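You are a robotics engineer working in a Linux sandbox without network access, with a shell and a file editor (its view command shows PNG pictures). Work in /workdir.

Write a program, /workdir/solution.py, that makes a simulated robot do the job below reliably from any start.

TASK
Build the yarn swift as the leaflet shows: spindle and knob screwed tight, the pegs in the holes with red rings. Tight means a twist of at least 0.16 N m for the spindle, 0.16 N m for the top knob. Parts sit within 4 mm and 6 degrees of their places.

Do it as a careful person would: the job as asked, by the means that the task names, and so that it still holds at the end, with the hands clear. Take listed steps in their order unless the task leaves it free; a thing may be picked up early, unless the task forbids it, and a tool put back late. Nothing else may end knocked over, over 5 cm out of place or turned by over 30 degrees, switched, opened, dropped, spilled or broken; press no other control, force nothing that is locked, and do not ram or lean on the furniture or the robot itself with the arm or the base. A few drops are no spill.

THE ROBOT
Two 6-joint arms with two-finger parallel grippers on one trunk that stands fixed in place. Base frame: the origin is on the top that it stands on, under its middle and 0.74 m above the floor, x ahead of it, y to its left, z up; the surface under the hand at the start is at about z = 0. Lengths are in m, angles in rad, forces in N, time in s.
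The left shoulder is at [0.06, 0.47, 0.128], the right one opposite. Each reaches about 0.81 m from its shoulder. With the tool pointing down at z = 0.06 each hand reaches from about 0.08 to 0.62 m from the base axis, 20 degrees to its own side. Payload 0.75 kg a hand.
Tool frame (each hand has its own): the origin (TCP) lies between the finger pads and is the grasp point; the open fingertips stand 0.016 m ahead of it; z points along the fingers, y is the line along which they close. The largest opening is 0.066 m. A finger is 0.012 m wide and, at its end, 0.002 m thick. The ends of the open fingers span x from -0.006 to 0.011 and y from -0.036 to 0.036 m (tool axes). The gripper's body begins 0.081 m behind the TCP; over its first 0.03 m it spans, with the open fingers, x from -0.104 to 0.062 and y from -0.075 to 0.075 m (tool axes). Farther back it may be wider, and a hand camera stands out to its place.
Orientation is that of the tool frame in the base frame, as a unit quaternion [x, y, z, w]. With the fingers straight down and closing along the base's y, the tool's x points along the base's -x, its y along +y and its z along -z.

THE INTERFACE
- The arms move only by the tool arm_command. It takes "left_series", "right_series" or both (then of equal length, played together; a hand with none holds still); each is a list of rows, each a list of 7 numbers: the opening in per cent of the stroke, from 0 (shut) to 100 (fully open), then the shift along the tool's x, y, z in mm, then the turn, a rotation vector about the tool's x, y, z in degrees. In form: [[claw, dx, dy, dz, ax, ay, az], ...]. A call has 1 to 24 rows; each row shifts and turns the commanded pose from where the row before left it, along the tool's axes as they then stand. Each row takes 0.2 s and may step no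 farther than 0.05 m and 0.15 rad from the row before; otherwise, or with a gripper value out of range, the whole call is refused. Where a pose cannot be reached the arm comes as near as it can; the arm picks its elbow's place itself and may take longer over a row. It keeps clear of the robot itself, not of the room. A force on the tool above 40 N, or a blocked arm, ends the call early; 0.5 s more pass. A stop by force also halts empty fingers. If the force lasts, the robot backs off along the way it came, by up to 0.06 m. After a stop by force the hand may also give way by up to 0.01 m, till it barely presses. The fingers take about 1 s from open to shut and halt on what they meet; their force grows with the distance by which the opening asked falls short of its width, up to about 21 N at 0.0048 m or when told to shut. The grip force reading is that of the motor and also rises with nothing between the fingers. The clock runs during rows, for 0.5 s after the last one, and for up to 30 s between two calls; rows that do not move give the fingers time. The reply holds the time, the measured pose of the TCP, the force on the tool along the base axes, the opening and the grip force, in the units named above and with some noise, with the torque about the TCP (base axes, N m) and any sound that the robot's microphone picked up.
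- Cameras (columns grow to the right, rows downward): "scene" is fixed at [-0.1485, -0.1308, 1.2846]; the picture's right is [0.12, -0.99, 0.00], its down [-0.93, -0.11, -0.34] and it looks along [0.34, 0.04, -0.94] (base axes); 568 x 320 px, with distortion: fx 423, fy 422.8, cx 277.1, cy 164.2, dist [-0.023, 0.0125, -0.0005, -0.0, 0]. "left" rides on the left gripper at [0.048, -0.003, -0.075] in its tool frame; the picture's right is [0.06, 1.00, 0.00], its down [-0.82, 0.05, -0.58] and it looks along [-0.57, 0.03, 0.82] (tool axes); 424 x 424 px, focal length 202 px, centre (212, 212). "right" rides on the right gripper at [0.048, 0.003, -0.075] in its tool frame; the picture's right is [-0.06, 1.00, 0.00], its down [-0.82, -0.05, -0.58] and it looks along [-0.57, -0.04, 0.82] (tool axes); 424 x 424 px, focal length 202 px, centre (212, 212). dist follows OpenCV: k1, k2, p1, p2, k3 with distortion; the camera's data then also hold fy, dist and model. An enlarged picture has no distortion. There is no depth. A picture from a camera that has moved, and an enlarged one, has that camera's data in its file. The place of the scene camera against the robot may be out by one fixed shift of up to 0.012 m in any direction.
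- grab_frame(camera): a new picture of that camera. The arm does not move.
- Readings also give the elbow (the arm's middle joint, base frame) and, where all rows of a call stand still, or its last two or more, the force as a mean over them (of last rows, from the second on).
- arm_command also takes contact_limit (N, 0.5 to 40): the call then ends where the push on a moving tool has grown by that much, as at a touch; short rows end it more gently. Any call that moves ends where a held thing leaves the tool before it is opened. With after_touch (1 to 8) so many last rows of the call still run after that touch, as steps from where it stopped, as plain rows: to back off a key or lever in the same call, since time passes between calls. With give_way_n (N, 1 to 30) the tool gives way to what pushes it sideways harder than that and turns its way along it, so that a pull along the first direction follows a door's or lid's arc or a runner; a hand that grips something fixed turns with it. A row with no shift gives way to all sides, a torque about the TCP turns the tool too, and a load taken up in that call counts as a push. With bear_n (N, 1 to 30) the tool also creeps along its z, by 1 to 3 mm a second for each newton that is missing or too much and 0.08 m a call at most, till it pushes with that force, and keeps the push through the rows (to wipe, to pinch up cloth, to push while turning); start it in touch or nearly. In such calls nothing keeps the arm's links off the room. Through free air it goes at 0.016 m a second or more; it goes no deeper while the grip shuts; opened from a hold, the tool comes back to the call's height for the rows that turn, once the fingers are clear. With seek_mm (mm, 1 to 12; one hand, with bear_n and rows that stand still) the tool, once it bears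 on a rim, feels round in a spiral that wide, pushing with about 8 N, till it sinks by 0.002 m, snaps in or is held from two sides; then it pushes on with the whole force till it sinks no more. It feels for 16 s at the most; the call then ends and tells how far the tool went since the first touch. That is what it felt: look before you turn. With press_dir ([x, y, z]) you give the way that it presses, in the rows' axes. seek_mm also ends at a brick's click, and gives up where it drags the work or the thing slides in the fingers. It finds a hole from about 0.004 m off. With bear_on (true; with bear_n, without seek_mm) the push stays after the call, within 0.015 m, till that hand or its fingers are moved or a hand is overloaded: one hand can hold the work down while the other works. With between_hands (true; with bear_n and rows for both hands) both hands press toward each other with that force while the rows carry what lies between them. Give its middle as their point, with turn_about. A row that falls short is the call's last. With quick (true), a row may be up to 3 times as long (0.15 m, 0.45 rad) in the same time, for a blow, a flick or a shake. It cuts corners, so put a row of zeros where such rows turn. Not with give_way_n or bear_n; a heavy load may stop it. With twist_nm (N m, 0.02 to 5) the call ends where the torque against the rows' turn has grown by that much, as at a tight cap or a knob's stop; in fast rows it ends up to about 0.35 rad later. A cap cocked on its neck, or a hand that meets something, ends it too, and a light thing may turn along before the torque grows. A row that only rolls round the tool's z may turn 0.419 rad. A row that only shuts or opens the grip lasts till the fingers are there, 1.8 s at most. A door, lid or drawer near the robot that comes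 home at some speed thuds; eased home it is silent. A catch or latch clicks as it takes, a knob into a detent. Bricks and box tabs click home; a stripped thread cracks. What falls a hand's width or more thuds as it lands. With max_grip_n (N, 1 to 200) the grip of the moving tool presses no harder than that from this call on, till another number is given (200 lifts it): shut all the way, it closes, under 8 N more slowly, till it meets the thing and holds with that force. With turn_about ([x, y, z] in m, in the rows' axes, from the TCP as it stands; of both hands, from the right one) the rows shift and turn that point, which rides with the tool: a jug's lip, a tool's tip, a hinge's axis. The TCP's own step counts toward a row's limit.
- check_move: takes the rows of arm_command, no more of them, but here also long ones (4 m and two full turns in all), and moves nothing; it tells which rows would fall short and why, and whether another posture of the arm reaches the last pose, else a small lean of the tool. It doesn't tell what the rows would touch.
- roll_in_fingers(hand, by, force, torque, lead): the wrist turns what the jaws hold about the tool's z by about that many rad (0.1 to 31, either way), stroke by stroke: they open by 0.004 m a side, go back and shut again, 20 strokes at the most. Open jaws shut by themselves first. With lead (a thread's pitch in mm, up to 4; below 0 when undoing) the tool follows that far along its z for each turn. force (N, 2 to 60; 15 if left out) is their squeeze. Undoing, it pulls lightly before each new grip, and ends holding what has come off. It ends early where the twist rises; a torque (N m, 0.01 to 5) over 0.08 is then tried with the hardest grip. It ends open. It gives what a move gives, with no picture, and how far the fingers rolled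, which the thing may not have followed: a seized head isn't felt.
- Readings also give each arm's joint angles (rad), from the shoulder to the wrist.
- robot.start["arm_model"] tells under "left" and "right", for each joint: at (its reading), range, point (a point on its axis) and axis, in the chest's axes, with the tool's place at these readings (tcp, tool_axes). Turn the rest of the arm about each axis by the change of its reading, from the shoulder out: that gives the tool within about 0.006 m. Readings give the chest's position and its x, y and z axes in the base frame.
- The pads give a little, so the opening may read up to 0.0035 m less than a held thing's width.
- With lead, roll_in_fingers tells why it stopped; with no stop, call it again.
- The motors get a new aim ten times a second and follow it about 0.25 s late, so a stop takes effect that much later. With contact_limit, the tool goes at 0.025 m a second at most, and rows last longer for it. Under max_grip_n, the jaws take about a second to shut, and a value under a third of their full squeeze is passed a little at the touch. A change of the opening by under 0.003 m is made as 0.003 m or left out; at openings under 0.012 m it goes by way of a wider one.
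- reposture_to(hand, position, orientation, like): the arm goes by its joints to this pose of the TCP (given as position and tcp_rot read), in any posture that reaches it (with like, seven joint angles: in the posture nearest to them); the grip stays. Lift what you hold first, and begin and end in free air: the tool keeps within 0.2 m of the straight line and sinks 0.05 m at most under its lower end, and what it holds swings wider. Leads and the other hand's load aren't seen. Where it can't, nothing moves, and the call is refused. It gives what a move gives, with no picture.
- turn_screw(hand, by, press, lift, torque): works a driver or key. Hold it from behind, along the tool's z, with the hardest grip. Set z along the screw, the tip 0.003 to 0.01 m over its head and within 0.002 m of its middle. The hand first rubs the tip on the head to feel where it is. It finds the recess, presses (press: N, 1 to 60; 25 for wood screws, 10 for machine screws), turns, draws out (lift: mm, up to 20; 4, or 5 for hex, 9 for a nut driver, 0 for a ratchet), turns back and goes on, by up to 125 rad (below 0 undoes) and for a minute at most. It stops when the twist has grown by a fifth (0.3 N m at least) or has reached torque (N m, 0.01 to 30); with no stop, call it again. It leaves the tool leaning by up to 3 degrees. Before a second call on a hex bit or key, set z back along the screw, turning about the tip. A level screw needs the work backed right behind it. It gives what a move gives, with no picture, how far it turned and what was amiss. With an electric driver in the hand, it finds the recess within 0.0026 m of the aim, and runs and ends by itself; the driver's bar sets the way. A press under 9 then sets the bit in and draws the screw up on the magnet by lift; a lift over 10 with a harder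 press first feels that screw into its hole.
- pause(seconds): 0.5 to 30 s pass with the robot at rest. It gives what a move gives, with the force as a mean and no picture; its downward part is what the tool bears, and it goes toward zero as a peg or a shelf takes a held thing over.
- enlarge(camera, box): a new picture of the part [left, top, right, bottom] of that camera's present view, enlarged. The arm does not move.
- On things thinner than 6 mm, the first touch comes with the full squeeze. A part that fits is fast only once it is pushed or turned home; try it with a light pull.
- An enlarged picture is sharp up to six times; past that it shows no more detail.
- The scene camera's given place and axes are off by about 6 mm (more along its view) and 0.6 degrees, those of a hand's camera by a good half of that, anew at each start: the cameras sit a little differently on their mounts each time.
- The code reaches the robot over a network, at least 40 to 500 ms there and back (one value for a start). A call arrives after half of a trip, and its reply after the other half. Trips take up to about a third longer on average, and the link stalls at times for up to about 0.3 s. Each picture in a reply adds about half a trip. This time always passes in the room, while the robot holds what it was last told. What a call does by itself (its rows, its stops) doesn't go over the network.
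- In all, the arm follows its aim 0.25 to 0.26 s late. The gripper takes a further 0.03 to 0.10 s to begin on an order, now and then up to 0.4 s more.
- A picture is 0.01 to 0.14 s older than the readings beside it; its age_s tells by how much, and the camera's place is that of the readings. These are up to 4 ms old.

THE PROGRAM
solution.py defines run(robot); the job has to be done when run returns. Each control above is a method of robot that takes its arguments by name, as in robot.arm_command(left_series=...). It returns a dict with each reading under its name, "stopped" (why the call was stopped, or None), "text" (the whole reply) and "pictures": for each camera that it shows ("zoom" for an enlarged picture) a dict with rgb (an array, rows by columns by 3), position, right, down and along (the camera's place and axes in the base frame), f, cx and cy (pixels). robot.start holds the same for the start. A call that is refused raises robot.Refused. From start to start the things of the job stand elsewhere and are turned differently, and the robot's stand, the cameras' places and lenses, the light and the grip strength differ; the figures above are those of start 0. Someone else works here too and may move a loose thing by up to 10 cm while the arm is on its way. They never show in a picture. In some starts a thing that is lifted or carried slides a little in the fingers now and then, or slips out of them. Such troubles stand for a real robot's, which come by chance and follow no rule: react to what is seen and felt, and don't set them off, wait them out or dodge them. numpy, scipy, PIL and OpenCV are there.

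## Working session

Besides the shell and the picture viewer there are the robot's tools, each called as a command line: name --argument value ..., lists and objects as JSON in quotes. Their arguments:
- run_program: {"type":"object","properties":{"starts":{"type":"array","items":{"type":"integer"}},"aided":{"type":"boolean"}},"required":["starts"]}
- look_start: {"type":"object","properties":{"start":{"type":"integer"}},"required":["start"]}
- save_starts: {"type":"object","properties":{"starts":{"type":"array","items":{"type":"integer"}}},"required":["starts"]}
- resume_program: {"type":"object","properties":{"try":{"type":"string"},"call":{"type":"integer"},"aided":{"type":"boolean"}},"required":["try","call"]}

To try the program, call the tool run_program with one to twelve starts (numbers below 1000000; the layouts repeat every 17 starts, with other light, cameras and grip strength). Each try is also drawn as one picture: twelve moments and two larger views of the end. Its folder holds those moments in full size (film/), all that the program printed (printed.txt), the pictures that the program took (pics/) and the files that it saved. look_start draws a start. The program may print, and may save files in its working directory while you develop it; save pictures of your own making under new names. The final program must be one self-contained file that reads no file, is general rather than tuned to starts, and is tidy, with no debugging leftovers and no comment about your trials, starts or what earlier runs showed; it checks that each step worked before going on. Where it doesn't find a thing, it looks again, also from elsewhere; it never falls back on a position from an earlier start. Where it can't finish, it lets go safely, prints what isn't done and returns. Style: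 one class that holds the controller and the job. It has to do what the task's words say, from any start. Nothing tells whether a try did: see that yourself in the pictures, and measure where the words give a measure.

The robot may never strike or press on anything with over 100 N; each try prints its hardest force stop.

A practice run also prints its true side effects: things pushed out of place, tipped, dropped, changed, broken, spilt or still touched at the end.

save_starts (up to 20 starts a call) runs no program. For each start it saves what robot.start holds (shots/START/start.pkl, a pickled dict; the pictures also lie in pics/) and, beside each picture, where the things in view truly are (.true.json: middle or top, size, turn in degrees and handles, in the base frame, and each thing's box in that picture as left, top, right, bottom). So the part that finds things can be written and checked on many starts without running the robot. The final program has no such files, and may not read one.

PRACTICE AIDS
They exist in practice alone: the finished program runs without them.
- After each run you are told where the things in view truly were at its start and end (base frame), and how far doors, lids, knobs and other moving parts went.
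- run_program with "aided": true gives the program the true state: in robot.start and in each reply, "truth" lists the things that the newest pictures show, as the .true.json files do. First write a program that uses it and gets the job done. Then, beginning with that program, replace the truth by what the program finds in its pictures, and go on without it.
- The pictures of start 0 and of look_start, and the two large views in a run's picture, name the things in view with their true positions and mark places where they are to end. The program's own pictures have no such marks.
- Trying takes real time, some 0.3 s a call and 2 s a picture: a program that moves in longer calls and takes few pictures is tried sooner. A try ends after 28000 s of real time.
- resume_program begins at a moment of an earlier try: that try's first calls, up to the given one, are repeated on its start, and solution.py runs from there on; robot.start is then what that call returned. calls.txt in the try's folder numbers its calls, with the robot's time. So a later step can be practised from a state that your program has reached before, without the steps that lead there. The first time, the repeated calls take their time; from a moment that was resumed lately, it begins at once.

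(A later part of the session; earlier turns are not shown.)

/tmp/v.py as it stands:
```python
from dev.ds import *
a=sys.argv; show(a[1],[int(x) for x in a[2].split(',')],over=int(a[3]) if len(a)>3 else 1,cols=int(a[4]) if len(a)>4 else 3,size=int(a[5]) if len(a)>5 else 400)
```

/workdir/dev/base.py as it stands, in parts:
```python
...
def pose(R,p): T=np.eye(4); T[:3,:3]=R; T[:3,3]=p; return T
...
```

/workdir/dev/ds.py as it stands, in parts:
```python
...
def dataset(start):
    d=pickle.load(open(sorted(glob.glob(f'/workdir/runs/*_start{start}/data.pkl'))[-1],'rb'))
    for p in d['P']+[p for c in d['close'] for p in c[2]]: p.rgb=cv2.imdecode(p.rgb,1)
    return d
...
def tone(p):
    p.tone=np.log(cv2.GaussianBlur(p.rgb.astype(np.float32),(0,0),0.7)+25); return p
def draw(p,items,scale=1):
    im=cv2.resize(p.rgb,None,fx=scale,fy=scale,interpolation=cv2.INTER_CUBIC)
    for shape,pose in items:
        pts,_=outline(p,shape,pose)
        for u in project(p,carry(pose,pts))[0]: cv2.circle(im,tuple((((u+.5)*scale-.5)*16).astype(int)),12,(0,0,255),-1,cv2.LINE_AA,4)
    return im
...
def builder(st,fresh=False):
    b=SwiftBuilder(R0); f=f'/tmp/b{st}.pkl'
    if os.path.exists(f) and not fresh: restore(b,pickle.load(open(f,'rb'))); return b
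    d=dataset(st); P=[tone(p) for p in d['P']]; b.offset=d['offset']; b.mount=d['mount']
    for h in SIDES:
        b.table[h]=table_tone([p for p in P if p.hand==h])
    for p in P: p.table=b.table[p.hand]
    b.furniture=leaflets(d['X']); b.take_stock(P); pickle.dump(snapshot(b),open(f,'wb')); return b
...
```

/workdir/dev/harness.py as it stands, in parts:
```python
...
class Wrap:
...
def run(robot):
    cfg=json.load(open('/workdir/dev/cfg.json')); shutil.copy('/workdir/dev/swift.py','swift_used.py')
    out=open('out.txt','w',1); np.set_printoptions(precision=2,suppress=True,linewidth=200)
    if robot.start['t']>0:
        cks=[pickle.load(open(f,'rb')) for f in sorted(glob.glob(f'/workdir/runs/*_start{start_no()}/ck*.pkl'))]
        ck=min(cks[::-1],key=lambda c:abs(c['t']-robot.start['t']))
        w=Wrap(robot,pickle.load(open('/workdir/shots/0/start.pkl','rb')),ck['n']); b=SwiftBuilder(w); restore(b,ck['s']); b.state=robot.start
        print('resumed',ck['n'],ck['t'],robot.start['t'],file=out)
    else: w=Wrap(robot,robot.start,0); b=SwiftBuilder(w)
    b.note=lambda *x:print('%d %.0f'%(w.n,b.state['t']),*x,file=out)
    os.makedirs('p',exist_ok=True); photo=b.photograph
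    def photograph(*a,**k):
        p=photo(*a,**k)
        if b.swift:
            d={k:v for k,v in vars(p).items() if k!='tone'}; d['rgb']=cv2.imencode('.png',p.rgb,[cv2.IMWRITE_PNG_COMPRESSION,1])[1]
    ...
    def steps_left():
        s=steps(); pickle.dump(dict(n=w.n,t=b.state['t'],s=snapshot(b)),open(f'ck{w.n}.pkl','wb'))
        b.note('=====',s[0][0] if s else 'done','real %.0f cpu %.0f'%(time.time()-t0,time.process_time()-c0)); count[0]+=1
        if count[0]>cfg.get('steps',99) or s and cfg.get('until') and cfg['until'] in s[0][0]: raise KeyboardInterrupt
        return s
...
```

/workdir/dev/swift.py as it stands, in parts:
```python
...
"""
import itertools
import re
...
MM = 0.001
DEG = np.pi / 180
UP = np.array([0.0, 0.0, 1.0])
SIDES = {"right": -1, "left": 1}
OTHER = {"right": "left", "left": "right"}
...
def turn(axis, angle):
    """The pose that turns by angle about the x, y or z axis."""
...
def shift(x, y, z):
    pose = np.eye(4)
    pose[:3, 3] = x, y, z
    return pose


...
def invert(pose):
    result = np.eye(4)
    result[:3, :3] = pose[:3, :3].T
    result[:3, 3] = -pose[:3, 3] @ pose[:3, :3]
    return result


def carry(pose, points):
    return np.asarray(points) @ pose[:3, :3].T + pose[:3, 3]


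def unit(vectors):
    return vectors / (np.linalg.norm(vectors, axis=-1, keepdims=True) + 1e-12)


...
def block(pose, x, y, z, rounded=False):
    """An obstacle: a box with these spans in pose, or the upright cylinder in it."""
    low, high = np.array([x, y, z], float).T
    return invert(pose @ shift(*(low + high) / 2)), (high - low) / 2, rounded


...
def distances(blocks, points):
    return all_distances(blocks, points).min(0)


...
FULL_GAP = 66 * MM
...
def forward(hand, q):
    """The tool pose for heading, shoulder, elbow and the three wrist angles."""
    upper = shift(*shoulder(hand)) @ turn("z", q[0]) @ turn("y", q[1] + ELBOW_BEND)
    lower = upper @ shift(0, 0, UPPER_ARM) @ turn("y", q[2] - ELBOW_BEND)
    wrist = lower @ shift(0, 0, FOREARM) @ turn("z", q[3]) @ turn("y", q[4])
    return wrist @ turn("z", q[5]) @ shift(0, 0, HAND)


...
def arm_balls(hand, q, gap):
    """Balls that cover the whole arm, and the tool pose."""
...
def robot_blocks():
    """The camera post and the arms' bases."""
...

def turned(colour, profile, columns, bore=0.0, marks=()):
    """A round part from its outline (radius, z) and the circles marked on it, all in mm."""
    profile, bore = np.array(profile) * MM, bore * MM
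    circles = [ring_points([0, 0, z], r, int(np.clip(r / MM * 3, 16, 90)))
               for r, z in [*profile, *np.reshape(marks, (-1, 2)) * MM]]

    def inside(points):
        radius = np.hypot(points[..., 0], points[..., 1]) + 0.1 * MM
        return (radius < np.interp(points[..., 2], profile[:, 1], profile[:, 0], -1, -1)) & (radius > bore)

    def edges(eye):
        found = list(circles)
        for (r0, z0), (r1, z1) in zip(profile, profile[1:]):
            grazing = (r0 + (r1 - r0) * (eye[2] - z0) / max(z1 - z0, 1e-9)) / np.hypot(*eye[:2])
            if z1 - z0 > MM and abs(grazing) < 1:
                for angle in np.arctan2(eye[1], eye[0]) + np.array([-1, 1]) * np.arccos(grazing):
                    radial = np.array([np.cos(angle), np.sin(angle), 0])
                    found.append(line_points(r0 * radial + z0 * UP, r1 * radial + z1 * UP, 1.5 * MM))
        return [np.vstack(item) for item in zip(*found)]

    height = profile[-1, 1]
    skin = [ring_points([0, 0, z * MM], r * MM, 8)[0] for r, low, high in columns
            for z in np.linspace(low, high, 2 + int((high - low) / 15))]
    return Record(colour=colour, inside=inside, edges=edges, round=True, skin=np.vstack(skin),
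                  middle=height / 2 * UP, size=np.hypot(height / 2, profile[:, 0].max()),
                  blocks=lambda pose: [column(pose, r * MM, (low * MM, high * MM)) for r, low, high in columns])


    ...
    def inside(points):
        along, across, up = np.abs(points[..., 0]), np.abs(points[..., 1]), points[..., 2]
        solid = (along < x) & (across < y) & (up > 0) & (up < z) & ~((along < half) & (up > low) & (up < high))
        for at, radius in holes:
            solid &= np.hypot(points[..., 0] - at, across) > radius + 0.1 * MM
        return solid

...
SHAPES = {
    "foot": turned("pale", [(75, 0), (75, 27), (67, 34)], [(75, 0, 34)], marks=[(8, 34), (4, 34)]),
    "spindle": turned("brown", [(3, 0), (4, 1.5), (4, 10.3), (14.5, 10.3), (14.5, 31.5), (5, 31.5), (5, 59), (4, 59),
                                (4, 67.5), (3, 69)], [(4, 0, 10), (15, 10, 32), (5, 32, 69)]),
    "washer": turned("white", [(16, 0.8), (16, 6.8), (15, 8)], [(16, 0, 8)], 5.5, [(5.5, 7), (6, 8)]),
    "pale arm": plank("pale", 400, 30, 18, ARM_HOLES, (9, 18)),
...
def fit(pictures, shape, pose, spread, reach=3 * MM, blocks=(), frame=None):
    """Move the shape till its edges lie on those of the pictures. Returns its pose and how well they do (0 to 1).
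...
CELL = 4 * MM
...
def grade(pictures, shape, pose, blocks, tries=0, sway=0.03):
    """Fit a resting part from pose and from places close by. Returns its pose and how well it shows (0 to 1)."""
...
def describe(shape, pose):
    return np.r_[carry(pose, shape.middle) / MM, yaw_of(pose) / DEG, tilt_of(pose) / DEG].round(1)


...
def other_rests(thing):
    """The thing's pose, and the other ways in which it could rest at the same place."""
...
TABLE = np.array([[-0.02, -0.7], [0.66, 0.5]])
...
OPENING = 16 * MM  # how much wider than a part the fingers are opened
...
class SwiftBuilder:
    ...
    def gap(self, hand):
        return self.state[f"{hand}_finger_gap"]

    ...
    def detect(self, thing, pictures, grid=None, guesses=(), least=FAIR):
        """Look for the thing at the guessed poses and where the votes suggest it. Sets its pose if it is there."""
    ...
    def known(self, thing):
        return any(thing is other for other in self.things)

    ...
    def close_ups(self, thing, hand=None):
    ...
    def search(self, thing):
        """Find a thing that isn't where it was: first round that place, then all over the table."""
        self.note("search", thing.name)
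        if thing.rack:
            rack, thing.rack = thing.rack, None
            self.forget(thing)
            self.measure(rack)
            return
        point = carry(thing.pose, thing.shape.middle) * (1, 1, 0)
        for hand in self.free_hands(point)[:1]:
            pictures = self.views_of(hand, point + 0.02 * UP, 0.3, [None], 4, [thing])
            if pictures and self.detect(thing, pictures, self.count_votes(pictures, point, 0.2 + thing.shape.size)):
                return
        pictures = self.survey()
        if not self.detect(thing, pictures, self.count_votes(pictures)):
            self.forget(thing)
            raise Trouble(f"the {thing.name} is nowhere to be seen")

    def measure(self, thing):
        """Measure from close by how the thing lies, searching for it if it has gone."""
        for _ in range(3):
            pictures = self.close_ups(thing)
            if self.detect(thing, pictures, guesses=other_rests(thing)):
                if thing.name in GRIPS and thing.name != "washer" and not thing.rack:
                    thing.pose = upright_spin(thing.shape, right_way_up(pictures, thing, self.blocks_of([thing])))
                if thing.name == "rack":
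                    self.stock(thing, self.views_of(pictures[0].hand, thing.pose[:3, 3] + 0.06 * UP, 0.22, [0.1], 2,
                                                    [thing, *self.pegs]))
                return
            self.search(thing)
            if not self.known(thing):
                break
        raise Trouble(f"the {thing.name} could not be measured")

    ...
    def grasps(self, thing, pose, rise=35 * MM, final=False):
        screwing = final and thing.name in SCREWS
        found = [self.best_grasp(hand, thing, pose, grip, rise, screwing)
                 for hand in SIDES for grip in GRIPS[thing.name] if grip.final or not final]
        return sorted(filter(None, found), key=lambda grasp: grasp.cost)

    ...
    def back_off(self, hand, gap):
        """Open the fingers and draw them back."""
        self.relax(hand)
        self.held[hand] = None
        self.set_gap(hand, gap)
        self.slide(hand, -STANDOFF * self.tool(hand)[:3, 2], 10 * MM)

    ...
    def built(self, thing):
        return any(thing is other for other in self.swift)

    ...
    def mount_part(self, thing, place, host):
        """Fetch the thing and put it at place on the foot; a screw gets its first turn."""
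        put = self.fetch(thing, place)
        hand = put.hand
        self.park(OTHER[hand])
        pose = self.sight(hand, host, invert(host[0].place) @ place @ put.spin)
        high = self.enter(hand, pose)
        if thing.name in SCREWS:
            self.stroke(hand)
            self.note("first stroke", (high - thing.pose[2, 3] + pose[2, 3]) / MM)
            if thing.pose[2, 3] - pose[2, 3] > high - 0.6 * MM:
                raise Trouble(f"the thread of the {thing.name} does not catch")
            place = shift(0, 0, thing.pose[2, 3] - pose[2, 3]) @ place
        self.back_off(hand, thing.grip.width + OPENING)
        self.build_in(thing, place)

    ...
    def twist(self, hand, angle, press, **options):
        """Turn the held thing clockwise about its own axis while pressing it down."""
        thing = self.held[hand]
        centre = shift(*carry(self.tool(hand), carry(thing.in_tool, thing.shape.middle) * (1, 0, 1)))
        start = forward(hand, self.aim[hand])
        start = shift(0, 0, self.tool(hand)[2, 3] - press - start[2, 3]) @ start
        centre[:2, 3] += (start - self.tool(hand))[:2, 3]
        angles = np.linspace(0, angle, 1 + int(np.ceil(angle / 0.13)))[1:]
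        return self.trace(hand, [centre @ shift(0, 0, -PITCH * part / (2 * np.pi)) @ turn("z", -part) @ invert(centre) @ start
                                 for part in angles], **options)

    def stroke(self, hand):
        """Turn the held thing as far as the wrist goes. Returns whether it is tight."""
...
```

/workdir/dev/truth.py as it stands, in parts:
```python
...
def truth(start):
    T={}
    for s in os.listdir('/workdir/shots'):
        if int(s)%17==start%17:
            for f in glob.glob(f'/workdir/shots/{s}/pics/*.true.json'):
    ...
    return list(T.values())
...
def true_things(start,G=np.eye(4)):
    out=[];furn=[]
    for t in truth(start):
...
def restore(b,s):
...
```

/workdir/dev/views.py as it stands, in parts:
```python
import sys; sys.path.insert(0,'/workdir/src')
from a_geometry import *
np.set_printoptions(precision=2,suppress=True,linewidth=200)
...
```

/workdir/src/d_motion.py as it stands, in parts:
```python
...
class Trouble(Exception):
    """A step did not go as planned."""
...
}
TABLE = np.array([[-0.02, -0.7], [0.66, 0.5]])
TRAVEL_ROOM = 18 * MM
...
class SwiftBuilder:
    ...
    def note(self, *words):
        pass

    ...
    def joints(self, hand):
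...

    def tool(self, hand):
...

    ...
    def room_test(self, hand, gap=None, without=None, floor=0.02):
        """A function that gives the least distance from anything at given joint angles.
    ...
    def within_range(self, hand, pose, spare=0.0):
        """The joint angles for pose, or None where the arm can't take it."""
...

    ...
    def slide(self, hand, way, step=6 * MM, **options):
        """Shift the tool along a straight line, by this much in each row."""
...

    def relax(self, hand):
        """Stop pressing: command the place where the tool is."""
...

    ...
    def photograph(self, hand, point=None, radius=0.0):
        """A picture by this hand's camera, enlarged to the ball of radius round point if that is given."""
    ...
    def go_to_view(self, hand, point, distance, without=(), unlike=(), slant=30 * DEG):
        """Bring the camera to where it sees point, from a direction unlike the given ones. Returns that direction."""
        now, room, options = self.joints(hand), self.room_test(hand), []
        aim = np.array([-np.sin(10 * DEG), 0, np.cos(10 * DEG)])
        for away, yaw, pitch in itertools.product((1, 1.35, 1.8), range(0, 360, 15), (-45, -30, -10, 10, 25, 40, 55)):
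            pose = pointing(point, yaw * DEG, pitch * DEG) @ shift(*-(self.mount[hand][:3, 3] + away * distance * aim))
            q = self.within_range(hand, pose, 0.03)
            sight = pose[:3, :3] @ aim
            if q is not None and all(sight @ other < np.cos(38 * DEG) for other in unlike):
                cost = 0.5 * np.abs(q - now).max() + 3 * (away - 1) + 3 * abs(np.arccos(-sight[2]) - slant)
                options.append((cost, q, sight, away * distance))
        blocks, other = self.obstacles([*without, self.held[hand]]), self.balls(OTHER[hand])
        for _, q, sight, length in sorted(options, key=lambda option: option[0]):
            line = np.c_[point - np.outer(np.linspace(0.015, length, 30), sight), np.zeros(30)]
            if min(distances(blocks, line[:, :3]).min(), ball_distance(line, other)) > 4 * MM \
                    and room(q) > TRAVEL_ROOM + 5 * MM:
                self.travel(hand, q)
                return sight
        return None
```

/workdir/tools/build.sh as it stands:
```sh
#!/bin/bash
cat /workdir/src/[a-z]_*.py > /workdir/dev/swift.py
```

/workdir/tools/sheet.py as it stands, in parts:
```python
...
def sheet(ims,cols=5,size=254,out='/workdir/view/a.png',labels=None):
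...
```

```bash
cd /workdir; d=$(ls -d runs/* | tail -1); cat $d/out.txt | cut -c1-200 | head -150
```

```text
resumed 192 460.3 460.3
192 460 ===== putting on the washer real 0 cpu 0
197 471 detect foot 0.08 [ 232.8 -155.1   16.9   -0.6    1.3]
197 471 search foot
199 477 detect foot 0.3 [ 235.7 -178.    15.     0.     3. ]
260 594 detect foot 0.54 [ 235.  -168.3   16.7   -3.4    0.8]
265 615 detect foot 0.39 [ 235.1 -168.    17.4   -1.     0.9]
270 630 detect washer 0.84 [533.  130.6   4.2   0.1   0.3]
270 630 way washer left left 1.7
273 637 last look washer 0.0 [-1.69 -0.55 -0.29  0.    0.1   0.01]
273 637 EXC , list(self.swift))
    ~~~~~~~~~~~~~~~^^^^^^^^^^^^^^^^^^^^^^^^^^^^^^^^^^^^^^^^^^^^^^^^^^
  File "/workdir/dev/swift.py", line 1534, in mount_part
    put = self.fetch(thing, place)
  File "/workdir/dev/swift.py", line 1454, in fetch
    self.carry_along(thing, way)
    ~~~~~~~~~~~~~~~~^^^^^^^^^^^^
  File "/workdir/dev/swift.py", line 1387, in carry_along
    self.pick_up(thing, way.pick)
    ~~~~~~~~~~~~^^^^^^^^^^^^^^^^^
  File "/workdir/dev/swift.py", line 1372, in pick_up
    self.grasp(thing, pick.hand, pick.grip, pick.spin)
    ~~~~~~~~~~^^^^^^^^^^^^^^^^^^^^^^^^^^^^^^^^^^^^^^^^
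  File "/workdir/dev/swift.py", line 1339, in grasp
    pose = self.last_look(hand, thing) @ spin
           ~~~~~~~~~~~~~~^^^^^^^^^^^^^
  File "/workdir/dev/swift.py", line 1308, in last_look
    raise Trouble(f"the {thing.name} is no longer where it was")
swift.Trouble: the washer is no longer where it was
```

```bash
cd /workdir; ls runs/026_start0/p | tr '\n' ' '; tools/py /tmp/v.py 026 195,197,199,263,265,273 1
```

```text
195.pkl 197.pkl 199.pkl 202.pkl 204.pkl 206.pkl 208.pkl 210.pkl 212.pkl 214.pkl 216.pkl 218.pkl 220.pkl 222.pkl 224.pkl 226.pkl 228.pkl 230.pkl 234.pkl 236.pkl 238.pkl 240.pkl 242.pkl 244.pkl 246.pkl 248.pkl 250.pkl 252.pkl 254.pkl 256.pkl 258.pkl 260.pkl 263.pkl 265.pkl 268.pkl 270.pkl 273.pkl 
```

View /workdir/view/a.png

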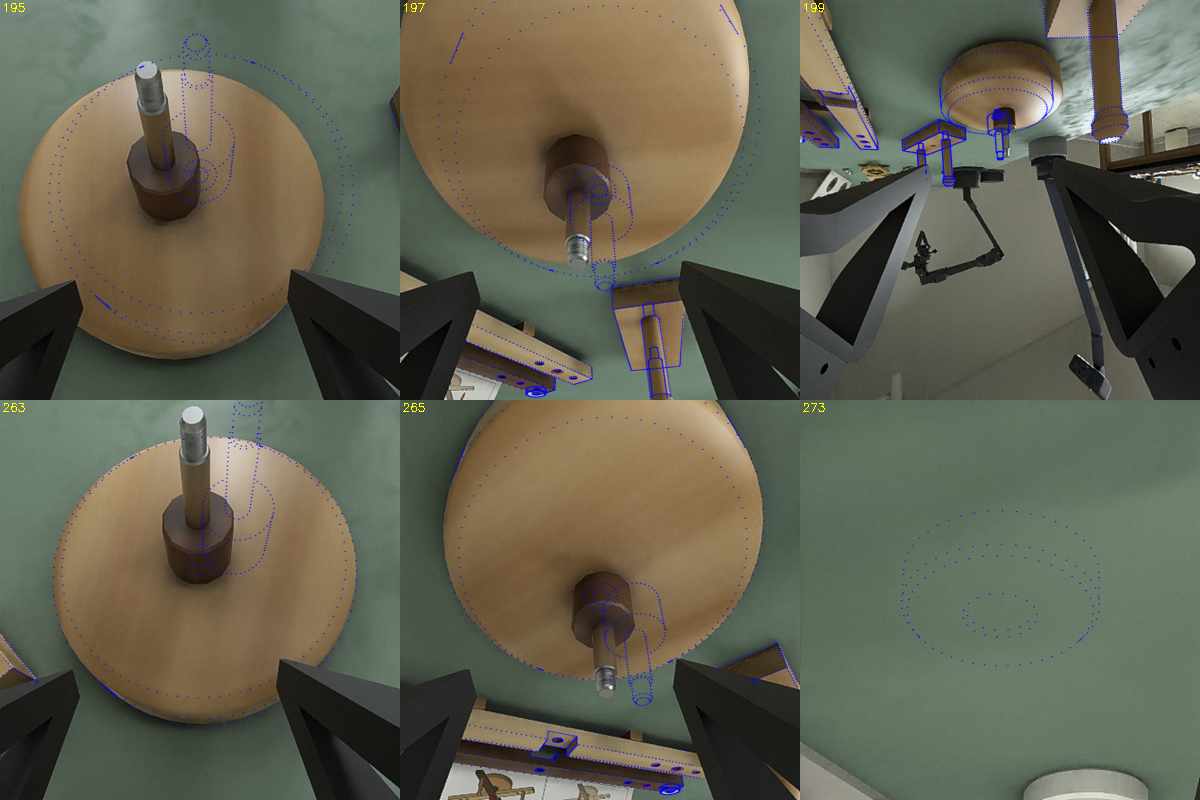

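```bash
cd /workdir; cat > /tmp/e.py <<'EOF'
from tools.ed import *
sub('b_shapes','''def turned(colour, profile, columns, bore=0.0, marks=()):
    """A round part from its outline (radius, z) and the circles marked on it, all in mm."""''','''def turned(colour, profile, columns, bore=0.0, marks=(), smooth=False):
    """A round part from its outline (radius, z) and the circles marked on it, all in mm.

    The corners of a smooth outline show only where they stand against the background."""''')
sub('b_shapes','''        found = list(circles)
''','''        found = list(circles)
        for index, (points, tangents) in enumerate(circles[:len(profile) * smooth]):
            free = ~inside(points + 4 * MM * unit(points - eye))
            found[index] = points[free], tangents[free]
''')
sub('b_shapes','marks=[(8, 34), (4, 34)])','marks=[(8, 34), (4, 34)], smooth=True)')
sub('d_motion','[0.66, 0.5]]','[0.7, 0.5]]')
sub('d_motion','product((1, 1.35, 1.8), range','product((1, 0.8, 1.35, 1.8), range')
sub('d_motion','+ 3 * (away - 1) +','+ 3 * abs(away - 1) +')
sub('e_find','point + 0.02 * UP, 0.3, [None], 4','point + 0.02 * UP, 0.24, [None], 4')
sub('e_find','''            if self.detect(thing, pictures, guesses=other_rests(thing)):
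''','''            near = fit(pictures, thing.shape, thing.pose, (0.02, 0.02, MM, 0.001, 0.001, 0.1), 12 * MM)[0]
            if self.detect(thing, pictures, guesses=other_rests(thing) + [near]):
''')
sub('h_job','''            self.stroke(hand)
            self.note("first''','''            roll = self.joints(hand)[5]
            self.stroke(hand)
            self.note("first''')
sub('h_job','''                raise Trouble(f"the thread of''','''                self.twist(hand, roll - self.joints(hand)[5], 2 * MM)
                raise Trouble(f"the thread of''')
sub('h_job','np.ceil(angle / 0.13)','np.ceil(abs(angle) / 0.13)')
open('/workdir/src/i_run.py','w').write('''
    def recover(self):
        """Bring both hands into free air after a step that went wrong."""
        for hand in sorted(SIDES, key=lambda hand: bool(self.held[hand])):
            thing, room = self.held[hand], self.room_test(hand)
            if room(self.joints(hand)) > 12 * MM:
                continue
            if thing and not self.built(thing):
                self.relax(hand)
                for _ in range(4):
                    if room(self.joints(hand)) < 12 * MM:
                        self.slide(hand, 20 * MM * UP)
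            else:
                self.back_off(hand, max(self.gap(hand) + OPENING * bool(thing), self.claw[hand] / 100 * FULL_GAP))

    def build(self):
        """Take the steps in turn, each again if it goes wrong. Returns those that are not done."""
        failures = []
        while steps := self.steps_left():
            words, method, arguments = steps[0]
            if failures.count(words) > 7:
                break
            try:
                method(*arguments)
            except (Trouble, self.robot.Refused) as trouble:
                print(f"While {words}: {trouble}")
                self.note("TROUBLE", trouble)
                failures.append(words)
                with contextlib.suppress(Trouble, self.robot.Refused):
                    self.recover()
        return [words for words, _, _ in steps]
''')
sub('a_geometry','import itertools','import contextlib\nimport itertools')
sub('dev/harness.py',"restore(b,ck['s']);","restore(b,ck['s']); b.bare=np.pad(b.bare,((0,180-len(b.bare)),(0,0)));")
EOF
tools/py /tmp/e.py; echo '{"steps":6,"recover":1}' > dev/cfg.json; cat > /tmp/t9.py <<'EOF'
from dev.ds import *
print(np.ceil((TABLE[1] - TABLE[0]) / CELL))
for ns in ((195,197),(263,265)):
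    P=[pic('026',n) for n in ns]; T=dict(P[0].things)['foot']; s=SHAPES['foot']
    near=fit(P,s,T,(0.02, 0.02, MM, 0.001, 0.001, 0.1), 12*MM); print(describe(s,near[0]),near[1]); g=grade(P,s,near[0],SHAPES['spindle'].blocks(near[0]@shift(0,0,.024))); print(describe(s,g[0]),g[1])
EOF
tools/py /tmp/t9.py
```

```text
[180. 300.]
[ 234.1 -168.4   17.2   -0.8    0.2] 0.4964835225859827
[ 234.1 -168.6   17.3    0.2    0.4] 0.6517645297764512
[ 235.  -168.1   17.3    2.5    0.8] 0.4981743458353224
[ 235.1 -168.    17.3    3.7    1. ] 0.6204970262197018
```

resume_program --try "025_start0" --call 192

```text
start 0: the program ran to its end; ended at 1090 s after 282 calls; force stops 0; side effects: none; picture: runs/027_start0/film.png
truly, at the start (base frame, m): swift foot middle [0.237, -0.147, 0.017], turned 88.0 degrees; thick washer middle [0.53, 0.14, 0.004], turned -84.0 degrees; pale arm middle [0.417, -0.111, 0.021], turned -86.0 degrees; dark arm middle [0.481, -0.106, 0.021], turned -86.0 degrees; yarn peg middle [0.304, 0.094, 0.061], turned 70.0 degrees; yarn peg middle [0.27, 0.0, 0.061], turned 70.0 degrees; yarn peg middle [0.244, -0.303, 0.061], turned 115.0 degrees; yarn peg middle [0.287, -0.394, 0.061], turned 115.0 degrees; spindle middle [0.253, 0.215, 0.015], turned -112.0 degrees; top knob middle [0.389, -0.392, 0.012], turned -100.0 degrees; spindle rack middle [0.287, 0.047, 0.012], turned -110.0 degrees; arm rest middle [0.449, -0.108, 0.006], turned -86.0 degrees; peg holder middle [0.266, -0.349, 0.012], turned -65.0 degrees; leaflet middle [0.638, -0.136, 0.133], turned -87.0 degrees
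truly, at the end (base frame, m): swift foot middle [0.239, -0.173, 0.017], turned -35.0 degrees; thick washer middle [0.239, -0.173, 0.06], turned 69.0 degrees; pale arm middle [0.239, -0.173, 0.073], turned -149.0 degrees; dark arm middle [0.239, -0.173, 0.073], turned -59.0 degrees; yarn peg middle [0.304, 0.094, 0.061], turned 70.0 degrees; yarn peg middle [0.27, 0.0, 0.061], turned 70.0 degrees; yarn peg middle [0.244, -0.303, 0.061], turned 115.0 degrees; yarn peg middle [0.287, -0.394, 0.061], turned 115.0 degrees; top knob middle [0.239, -0.173, 0.095], turned 109.0 degrees; peg holder middle [0.266, -0.349, 0.012], turned -65.0 degrees; arm rest middle [0.448, -0.109, 0.006], turned -86.0 degrees; spindle rack middle [0.287, 0.047, 0.012], turned -110.0 degrees; iris middle [0.298, 0.53, 0.006], turned 90.0 degrees; eye white middle [0.298, 0.429, 0.006], turned -90.0 degrees; lid frame middle [0.413, 0.455, 0.015], turned -90.0 degrees; frame rest middle [0.413, 0.455, 0.005], turned -90.0 degrees
While putting on the washer: the washer is no longer where it was
```

```bash
cd /workdir; d=$(ls -d runs/* | tail -1); cat $d/out.txt | grep -v "  land" | cut -c1-170 | head -150
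```

```text
resumed 192 460.3 460.3
192 460 ===== putting on the washer real 0 cpu 0
197 471 detect foot 0.48 [ 234.3 -168.6   17.2    0.2    0.4]
203 487 detect washer 0.83 [533.  130.6   4.5   0.1   0.5]
203 487 way washer left left 1.7
206 493 last look washer 0.0 [-1.59  0.12 -0.52  0.02  0.03  0.  ]
206 493 TROUBLE the washer is no longer where it was
206 493 ===== putting on the washer real 49 cpu 2
211 510 detect foot 0.67 [ 235.1 -168.    17.3   -1.3    0.7]
217 526 detect washer 0.0 False
217 526 search washer
223 538 detect washer 0.65 [622.4 111.8   4.    0.1   1.1]
227 551 detect washer 0.64 [622.5 112.2   4.1   1.2   0.4]
227 551 relay washer [0.48 0.18 0.  ]
231 562 last look washer 0.82 [ 0.03 -0.71 -0.12 -0.02  0.13  0.01]
234 570 reached [ 0.02 -0.8   0.6 ]
235 571 gap washer 30.9
237 573 in hand washer 0.75 [-1.04  0.21 -0.76  0.02 -0.02  0.02]
250 595 detect washer 0.63 [481.1 180.6   4.2  44.7   0.2]
250 595 way washer left left 1.8
253 601 last look washer 0.82 [ 0.01  0.13  0.02  0.09 -0.15 -0.01]
258 612 reached [-0.69 -0.1  -0.89]
259 614 gap washer 30.9
261 616 in hand washer 0.79 [ 0.79  0.37 -0.26  0.1   0.07 -0.08]
266 624 in hand washer 0.81 [ 1.07  0.39 -0.47  0.19  0.12 -0.14]
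266 624 sight 0.7 [ 0.56 -1.04 -2.31] [0.08 0.07 0.  ]
284 658 lower -0.1574734718881171 2.5 [ 0.87 -0.41] [-0.6, 1.7, 4.0]
287 662 ===== putting on the pale arm real 329 cpu 8
293 681 detect foot 0.66 [ 235.1 -168.    17.3    1.3    0.9]
293 681 cross (np.float64(1.572190846994192), np.float64(0.6283185307179586))
299 704 detect pale arm 0.75 [ 415.  -118.1   20.6   93.     0.3]
299 704 way pale arm right right 0.5
302 714 last look pale arm 0.82 [ 0.44  0.03 -0.2   0.16 -0.16  0.03]
308 727 reached [ 2.5   1.69 -0.65]
309 728 gap pale arm 29.7
311 731 in hand pale arm 0.76 [-1.44  0.28  0.08  0.09 -0.25 -0.53]
315 735 in hand pale arm 0.74 [-1.49  0.14  1.21  0.29 -0.88 -0.59]
315 735 sight 0.75 [ 0.7  -0.54 -1.05] [0.17 0.28 0.  ]
328 761 lower -1.069835062608708 2.5 [0.29 0.07] [-1.3, -3.8, 10.2]
331 765 ===== putting on the dark arm real 533 cpu 26
336 775 detect foot 0.64 [ 235.1 -168.2   17.3   37.9    0.6]
340 783 swift 0.73 0.98 -0.346415315454119
346 794 detect dark arm 0.75 [ 479.  -114.6   20.8   93.     0.2]
346 794 way dark arm right right 1.0
349 801 last look dark arm 0.69 [-0.02 -0.32  0.08 -0.59 -0.17  0.1 ]
353 810 reached [-0.43  0.62  0.5 ]
354 812 gap dark arm 29.7
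356 814 in hand dark arm 0.77 [ 1.69  0.18 -2.25  0.03 -0.01  0.45]
360 819 in hand dark arm 0.77 [ 1.55  0.22 -2.06  0.29 -0.14  0.53]
360 819 sight 0.64 [ 0.33  0.   -1.01] [0.16 0.27 0.09]
367 833 lower -1.3148014611342185 2.5 [0.71 1.27] [-1.4, -4.2, 12.9]
370 838 ===== putting on the knob real 674 cpu 30
375 846 detect foot 0.49 [ 235.2 -168.6   16.    30.4    1.1]
379 854 swift 0.75 1.93 0.5751727722349318
383 864 detect knob 0.62 [ 380.  -398.7    9.     6.8    0.2]
383 864 way knob right right 1.4
386 870 last look knob 0.62 [ 0.21 -0.19  0.19 -0.07 -0.25  0.08]
388 875 reached [ 0.22  0.85 -0.77]
389 877 gap knob 29.1
391 879 in hand knob 0.6 [-1.37  0.16  0.86  0.17 -0.47 -0.01]
396 888 in hand knob 0.59 [-1.09  0.15  0.47  0.26 -0.58 -0.01]
396 888 sight 0.69 [ 0.19 -0.62 -1.05] [0.06 0.29 0.17]
401 898 rim 8.318534899965076 [ 3.63 -7.85]
407 910 lower 6.321861043711421 7.018534899965077 [ 0.69 -0.09] [-1.9, -3.6, 16.1]
409 920 stroke None 2.59 0.08 [ 235.84 -167.89  107.93] [-0.3, 0.5, 3.1] 29.1
409 920 first stroke 0.9612658345488079
412 925 ===== tightening the knob real 831 cpu 36
415 935 last look knob 0.63 [-0.08 -0.03  0.57  0.44 -0.07 -0.  ]
417 940 reached [ 0.29  1.01 -0.78]
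418 942 gap knob 27.3
420 953 stroke None 2.6 0.04 [ 235.86 -170.09  106.37] [-0.6, -0.2, 6.0] 27.3
420 953 height 4.017897793422557
424 960 regrip 0.6 [-0.39  0.61 -0.1 ]
425 963 reached [1.95 1.62 1.27]
426 964 gap knob 28.799999999999997
428 974 stroke None 2.61 0.02 [ 235.67 -167.11  103.73] [-0.8, -1.8, 3.3] 28.5
428 974 height 2.660792344076526
432 981 regrip 0.61 [-0.68 -0.14  0.13]
433 984 reached [0.39 0.24 0.5 ]
434 985 gap knob 28.5
436 998 stroke None 2.6 0.05 [ 235.96 -169.78  103.99] [-2.2, -1.1, 1.0] 28.5
436 998 height 1.8611844729677778
440 1004 regrip 0.62 [-0.19  0.53  0.13]
441 1007 reached [ 1.22  1.22 -0.45]
442 1008 gap knob 27.599999999999998
444 1020 stroke None 2.6 0.07 [ 235.97 -169.18  103.58] [0.8, 0.1, -0.9] 27.3
444 1020 height 0.8488473109703326
448 1027 regrip 0.62 [-0.24  0.08 -0.1 ]
449 1030 reached [ 0.55  1.15 -1.75]
450 1031 gap knob 29.1
452 1042 stroke None 2.6 0.06 [ 235.89 -171.87  104.41] [-0.1, -0.2, -3.5] 29.1
452 1042 height -0.14732945038718748
456 1049 regrip 0.6 [-0.14 -0.05 -0.02]
457 1052 reached [ 0.21  1.07 -2.63]
458 1053 gap knob 28.2
460 1065 stroke None 2.6 0.11 [ 236.01 -174.05  104.12] [-1.3, -1.8, -2.1] 28.2
460 1065 height -0.771575452963455
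464 1072 regrip 0.59 [-0.19 -0.29 -0.24]
465 1075 reached [ 0.56  1.03 -3.34]
466 1076 gap knob 28.5
467 1080 stop right stopped in row 11 (right hand): the torque grew by the amount asked; the commanded pose is now the measured one
467 1080 stroke stopped in row 11 (right hand): the torque grew by the amoun -1.28 -0.17 [ 236.59 -177.24  104.82] [0.5, -0.9, -0.2] 28.5
468 1082   inch 0.28 14.1 104.58958157973471
469 1083   inch 0.26 12.3 104.54098762362176
470 1084   inch 0.36 10.2 104.54186203849311
471 1085   inch 0.29 4.0 104.56308784229782
471 1085 height -0.8879343191761507
474 1090 ===== setting a peg in the pale arm real 1195 cpu 37
```

```bash
cd /workdir; cat > /tmp/s1.py <<'EOF'
low=b.lower
def lower(hand,level,press=4*MM):
    o=OTHER[hand]; th=b.held[hand]
    if th.name!='peg': return low(hand,level,press)
    X=th.pose[:3,3].copy()
    try: b.go_to_view(o,X,0.2,[th,*b.swift],slant=65*DEG)
    except Trouble as e: b.note(e)
    for i in range(9):
        high=th.pose[2,3]-level; lag=(b.tool(hand)-forward(hand,b.aim[hand]))[2,3]
        b.photograph(o,X,0.07); b.note('  step',round(high/MM,1),round(lag/MM,1),b.state[f'{hand}_force'],th.pose[:2,3]/MM)
        if lag>6*MM or high<-3*MM: break
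        b.slide(hand,-4*MM*UP,2*MM)
    return high
b.lower=lower
b.steps_left()
try:
    s=b.steps_left(); s[0][1](*s[0][2])
finally:
    p=[t for t in b.swift if t.name=='peg']
    if p: b.close_ups(p[0])
EOF
echo '{"script":"/tmp/s1.py"}' > dev/cfg.json; tools/build.sh; tools/py /tmp/v.py 027 264,313,358,377,394,379 1
```

```text
(no output)
```

View /workdir/view/a.png

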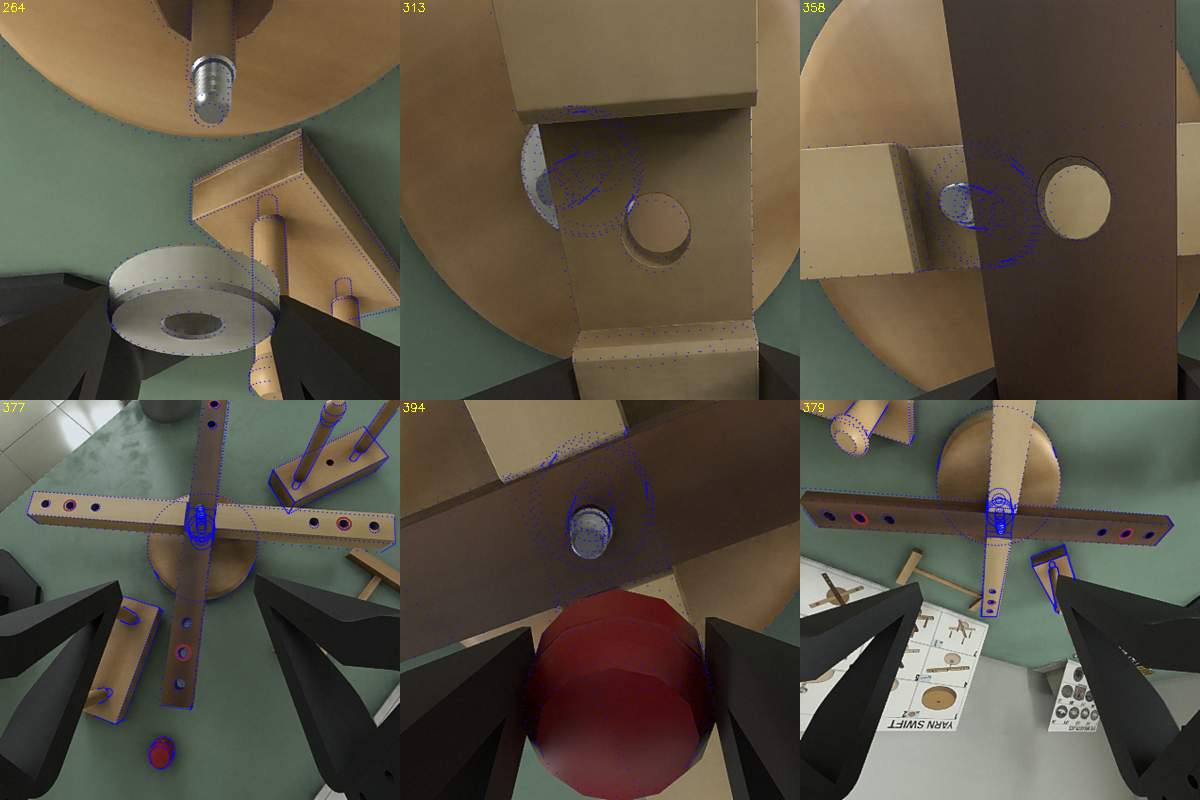

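resume_program --try "027_start0" --call 474

```text
start 0: the program ran to its end; ended at 1194 s after 55 calls; force stops 0; side effects: none; picture: runs/028_start0/film.png
truly, at the start (base frame, m): swift foot middle [0.237, -0.147, 0.017], turned 88.0 degrees; thick washer middle [0.53, 0.14, 0.004], turned -84.0 degrees; pale arm middle [0.417, -0.111, 0.021], turned -86.0 degrees; dark arm middle [0.481, -0.106, 0.021], turned -86.0 degrees; yarn peg middle [0.304, 0.094, 0.061], turned 70.0 degrees; yarn peg middle [0.27, 0.0, 0.061], turned 70.0 degrees; yarn peg middle [0.244, -0.303, 0.061], turned 115.0 degrees; yarn peg middle [0.287, -0.394, 0.061], turned 115.0 degrees; spindle middle [0.253, 0.215, 0.015], turned -112.0 degrees; top knob middle [0.389, -0.392, 0.012], turned -100.0 degrees; spindle rack middle [0.287, 0.047, 0.012], turned -110.0 degrees; arm rest middle [0.449, -0.108, 0.006], turned -86.0 degrees; peg holder middle [0.266, -0.349, 0.012], turned -65.0 degrees; leaflet middle [0.638, -0.136, 0.133], turned -87.0 degrees
truly, at the end (base frame, m): swift foot middle [0.239, -0.173, 0.017], turned -35.0 degrees; thick washer middle [0.239, -0.173, 0.06], turned 70.0 degrees; pale arm middle [0.239, -0.173, 0.073], turned -148.0 degrees; dark arm middle [0.239, -0.173, 0.073], turned -58.0 degrees; yarn peg middle [0.304, 0.094, 0.061], turned 70.0 degrees; yarn peg middle [0.27, 0.0, 0.061], turned 70.0 degrees; yarn peg middle [0.244, -0.304, 0.061], turned 115.0 degrees; yarn peg middle [0.111, -0.251, 0.119], turned 76.0 degrees; top knob middle [0.239, -0.173, 0.095], turned 109.0 degrees; peg holder middle [0.265, -0.349, 0.012], turned -65.0 degrees; iris middle [0.298, 0.53, 0.006], turned 90.0 degrees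; eye white middle [0.298, 0.429, 0.006], turned -90.0 degrees; spindle rack middle [0.287, 0.047, 0.012], turned -110.0 degrees; lid frame middle [0.413, 0.455, 0.015], turned -90.0 degrees; frame rest middle [0.413, 0.455, 0.005], turned -90.0 degrees; oval plate middle [0.346, 0.73, 0.026], turned -90.0 degrees
```

```bash
cd /workdir; d=$(ls -d runs/* | tail -1); cat $d/out.txt | cut -c1-170 | head -90; ls $d/p | tr '\n' ' '
```

```text
resumed 474 1089.6 1089.6
474 1090 ===== setting a peg in the pale arm real 0 cpu 0
474 1090 ===== setting a peg in the pale arm real 0 cpu 0
479 1098 detect foot 0.47 [ 234.5 -176.3   17.1   28.     0.9]
483 1105 swift 0.72 1.88 -6.622349112746811
485 1109 rings pale arm -1 0.86 [0.09 0.87 0.09]
489 1120 detect peg 0.7 [ 279.  -398.4   59.9  114.1    0.2]
489 1120 way peg right right 0.5
492 1128 last look peg 0.64 [ 0.06 -0.02  0.59 -0.23 -0.08 -0.01]
493 1131   land [0.3  1.15 0.68]
494 1134 reached [-1.4  -0.54  0.36]
495 1135 gap peg 19.5
497 1137 in hand peg 0.62 [ 0.91  0.26 -0.59  0.29 -1.98  0.08]
501 1142 in hand peg 0.68 [ 0.86  0.27 -0.67  0.61 -0.84  0.14]
501 1142 sight 0.8 [ 1.    0.05 -0.03] [-0.16 -0.17 -0.01]
502 1147   land [-1.3  -0.5   6.07]
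503 1150   land [0.05 1.15 1.61]
504 1152   land [ 0.63 -0.53 -1.56]
507 1161   step 16.2 -2.3 [0.0, -0.5, 1.3] [ 105.98 -252.84]
509 1162   step 14.2 -0.2 [0.0, 0.1, 1.9] [ 105.94 -251.88]
511 1164   step 10.6 0.1 [-0.4, 0.2, 0.7] [ 105.87 -252.81]
513 1166   step 7.5 1.0 [0.6, 0.5, 1.1] [ 105.86 -252.72]
515 1168   step 1.7 -0.8 [0.4, 0.6, 1.4] [ 105.83 -252.42]
517 1170   step -1.5 0.0 [-1.0, 1.8, 0.9] [ 105.86 -253.2 ]
519 1172   step -6.0 -0.5 [-0.2, 0.4, 1.8] [ 106.04 -252.49]
519 1172 lower -5.985209765849015 2.5 [-0.07 -0.92] [-0.2, 0.4, 1.8]
477.pkl 479.pkl 481.pkl 483.pkl 485.pkl 487.pkl 489.pkl 492.pkl 497.pkl 499.pkl 500.pkl 501.pkl 507.pkl 509.pkl 511.pkl 513.pkl 515.pkl 517.pkl 519.pkl 527.pkl 529.pkl 
```

```bash
cd /workdir; tools/py /tmp/v.py 028 497,499,507,515,519,529 1
```

```text
(no output)
```

View /workdir/view/a.png

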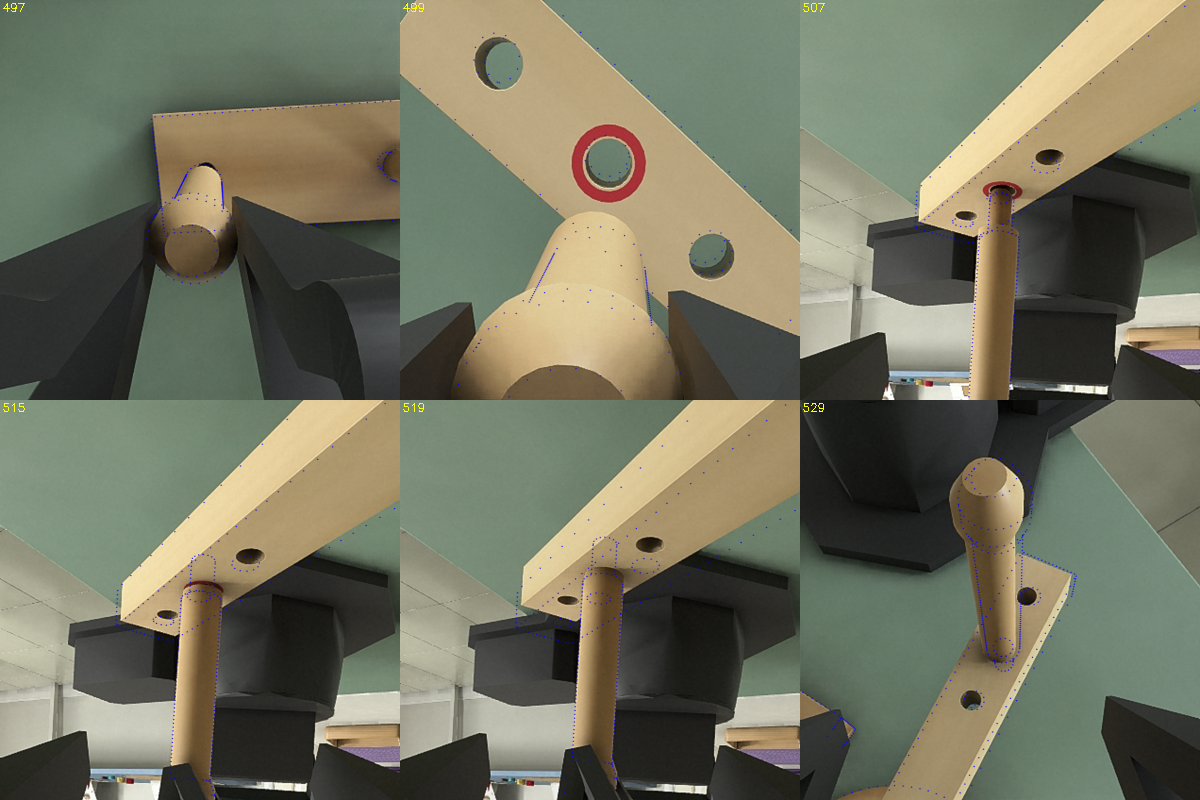

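```bash
cd /workdir; rm -f /tmp/b*.pkl; cat > /tmp/t10.py <<'EOF'
from dev.ds import *
def why(b,t,opening=OPENING,top=3):
    out=[]; named=[(u.name,u.shape.blocks(u.pose)) for u in b.things if u is not t]+[('robot',robot_blocks()),('furn',b.furniture),('floor',[block(np.eye(4),(-1,1),(-1,1),(-1,min(carry(t.pose,t.shape.skin)[:,2].min(),5*MM)-6*MM))])]
    for h in SIDES:
        for gi,g in enumerate(GRIPS[t.name]):
            for s in np.arange(0,360,15 if t.shape.round else 180):
                tool=t.pose@turn('z',s*DEG)@g.tool
                if tool[2,2]>0.2: continue
                qs=[b.within_range(h,x,0.01) for x in (tool, shift(0,0,.035)@tool, tool@shift(0,0,-STANDOFF), tool@shift(0,0,-STANDOFF/2))]
                if any(q is None for q in qs): continue
                B=np.vstack([arm_balls(h,q,g.width+opening)[0] for q in qs])
                r=[((distances(bl,B[:,:3])-B[:,3]).min(),n,(distances(bl,B[:,:3])-B[:,3]).argmin()%(len(B)//4)) for n,bl in named]; r.sort(key=lambda x:x[0])
                out.append((r[0][0],f'{h[0]}{gi}/{s}:'+','.join(f'{n}{d*1000:.0f}{"f" if k<54 else "B"}' for d,n,k in r if d<0.004)))
    out.sort(key=lambda x:-x[0]); return len(out),[f'{x[1]}({x[0]*1000:.0f})' for x in out[:top]]
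if __name__=='__main__':
  for st in map(int,sys.argv[1:]):
    b=builder(st)
    for t in [*b.parts.values(),*b.pegs]:
        if b.known(t) and not b.grasps(t,t.pose): print(st,'L%d'%(st%17),t.name,describe(t.shape,t.pose),why(b,t),'| narrow',why(b,t,8*MM,2)[1],flush=True)
EOF
(tools/py /tmp/t10.py 18 19 21 22 24 26 > /tmp/o1 2>&1 &  sleep 1; tools/py /tmp/t10.py 27 28 30 31 32 33 > /tmp/o2 2>&1; wait); cat /tmp/o1 /tmp/o2
```

```text
19 L2 washer [441.2  31.6   6.    0.2   0.3] (96, ['l2/0:pale arm-6f(-6)', 'l2/345:pale arm-8f(-8)', 'l1/180:pale arm-9f,peg-2B(-9)']) | narrow ['l2/0:pale arm-6f(-6)', 'l2/345:pale arm-7f(-7)']
24 L7 spindle [302.7   0.9  13.4  -9.   90.7] (48, ['l6/330:floor-0f,rack0f(-0)', 'r3/210:floor-1f,rack-0f(-1)', 'r4/30:floor-1f,rack-0f(-1)']) | narrow ['l6/330:rack2f,floor2f(2)', 'r4/15:rack2f(2)']
26 L9 spindle [253.4 219.8  14.   81.2  90.3] (52, ['l3/225:floor-4f,rack0f(-4)', 'l4/45:floor-4f,rack0f(-4)', 'l1/225:floor-5f,rack-0f(-5)']) | narrow ['l3/225:rack-2f,floor-2f(-2)', 'l4/45:rack-2f,floor-2f(-2)']
27 L10 spindle [ 196.9  237.6   13.  -132.4   90.1] (43, ['l3/210:rack-5f,floor-1f(-5)', 'l4/30:rack-5f,floor-1f(-5)', 'l6/30:rack-5f,floor-0f(-5)']) | narrow ['l6/30:rack-3f,floor2f(-3)', 'l4/30:rack-3f,floor1f(-3)']
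30 L13 spindle [ 239.8  -56.2   22.9 -136.5   73.9] (51, ['r2/0:rack1f(1)', 'r1/180:rack-0f(-0)', 'r4/30:foot-2B,rack-0f,floor1f(-2)']) | narrow ['r2/0:rack2f(2)', 'r3/210:rack-0f,foot2B,floor3f(-0)']
31 L14 dark arm [470.6 -43.    5.6  93.8   1.7] (12, ['r0/180:furn-8f(-8)', 'l3/0:furn-8B(-8)', 'r1/180:furn-10B(-10)']) | narrow ['r0/180:furn-6B(-6)', 'l3/0:furn-8B(-8)']
33 L16 pale arm [376.6 -99.3  21.5  85.7   0.8] (13, ['r1/0:dark arm3f(3)', 'r2/0:dark arm3f(3)', 'r0/0:dark arm3f(3)']) | narrow ['r1/0:(6)', 'r2/0:(6)']
```

```bash
cd /workdir; cat > /tmp/t11.py <<'EOF'
from dev.ds import *
ims=[]
for st,name in ((31,'dark arm'),(19,'pale arm'),(21,'washer')):
    d=dataset(st); b=builder(st); P=[tone(p) for p in d['P']]
    T=[t for t in true_things(st,d['G'])[0] if t.name==name][0]
    print(st,[(t['name'],t['centre'],t['yaw'],t['tilt']) for t in truth(st) if t['name'] in('dark arm','pale arm','leaflet','thick washer','arm rest')])
    X=carry(T.pose,T.shape.middle)
    for c in d['close']:
        if c[0]==name:
            ims+=[draw(tone(p),[(t.shape,t.pose) for t in b.things if t.name==name],2) for p in c[2][::2 if 'arm' in name else 1]]
    f=b.furniture[0]; F=invert(f[0]); print('leaflet corners',np.array([carry(F,f[1]*(s,1,1)) for s in(-1,1)])*1000, 'normal',F[:3,2], 'foot x at z=0', [ (lambda p,u:(p-u*p[2]/u[2])*1000)(carry(F,f[1]*(s,1,1)),F[:3,1]) for s in (-1,1)])
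sheet(ims,3,400)
EOF
tools/py /tmp/t11.py
```

```text
31 [('thick washer', [0.474, 0.216, 0.004], 180.0, 0), ('pale arm', [0.369, -0.12, 0.021], -87.0, 0), ('dark arm', [0.47, -0.046, 0.015], -87.0, 90), ('arm rest', [0.401, -0.118, 0.006], -87.0, 0), ('leaflet', [0.596, -0.104, 0.133], -89.0, 0)]
leaflet corners [[ 655.69  136.85  291.63]
 [ 667.3  -338.8   291.63]] normal [-0.86 -0.02  0.51] foot x at z=0 [array([484.54, 132.68,   0.  ]), array([ 496.14, -342.98,    0.  ])]
19 [('thick washer', [0.439, 0.036, 0.004], -97.0, 0), ('pale arm', [0.412, -0.023, 0.015], 85.0, 29), ('dark arm', [0.503, -0.112, 0.021], -93.0, 0), ('arm rest', [0.471, -0.11, 0.006], -93.0, 0), ('leaflet', [0.649, -0.146, 0.133], -91.0, 0)]
leaflet corners [[ 721.63   90.76  299.64]
 [ 714.21 -385.78  299.64]] normal [-0.87  0.01  0.5 ] foot x at z=0 [array([549.64,  93.44,  -0.  ]), array([ 542.22, -383.1 ,   -0.  ])]
21 [('thick washer', [0.399, 0.0, 0.004], -165.0, 0), ('pale arm', [0.335, -0.15, 0.021], -90.0, 0), ('dark arm', [0.399, -0.15, 0.021], -90.0, 0), ('arm rest', [0.367, -0.15, 0.006], -90.0, 0), ('leaflet', [0.536, -0.162, 0.133], -92.0, 0)]
leaflet corners [[ 611.91   77.87  297.95]
 [ 602.87 -387.62  297.95]] normal [-0.86  0.02  0.5 ] foot x at z=0 [array([438.87,  81.23,   0.  ]), array([ 429.83, -384.26,    0.  ])]
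```

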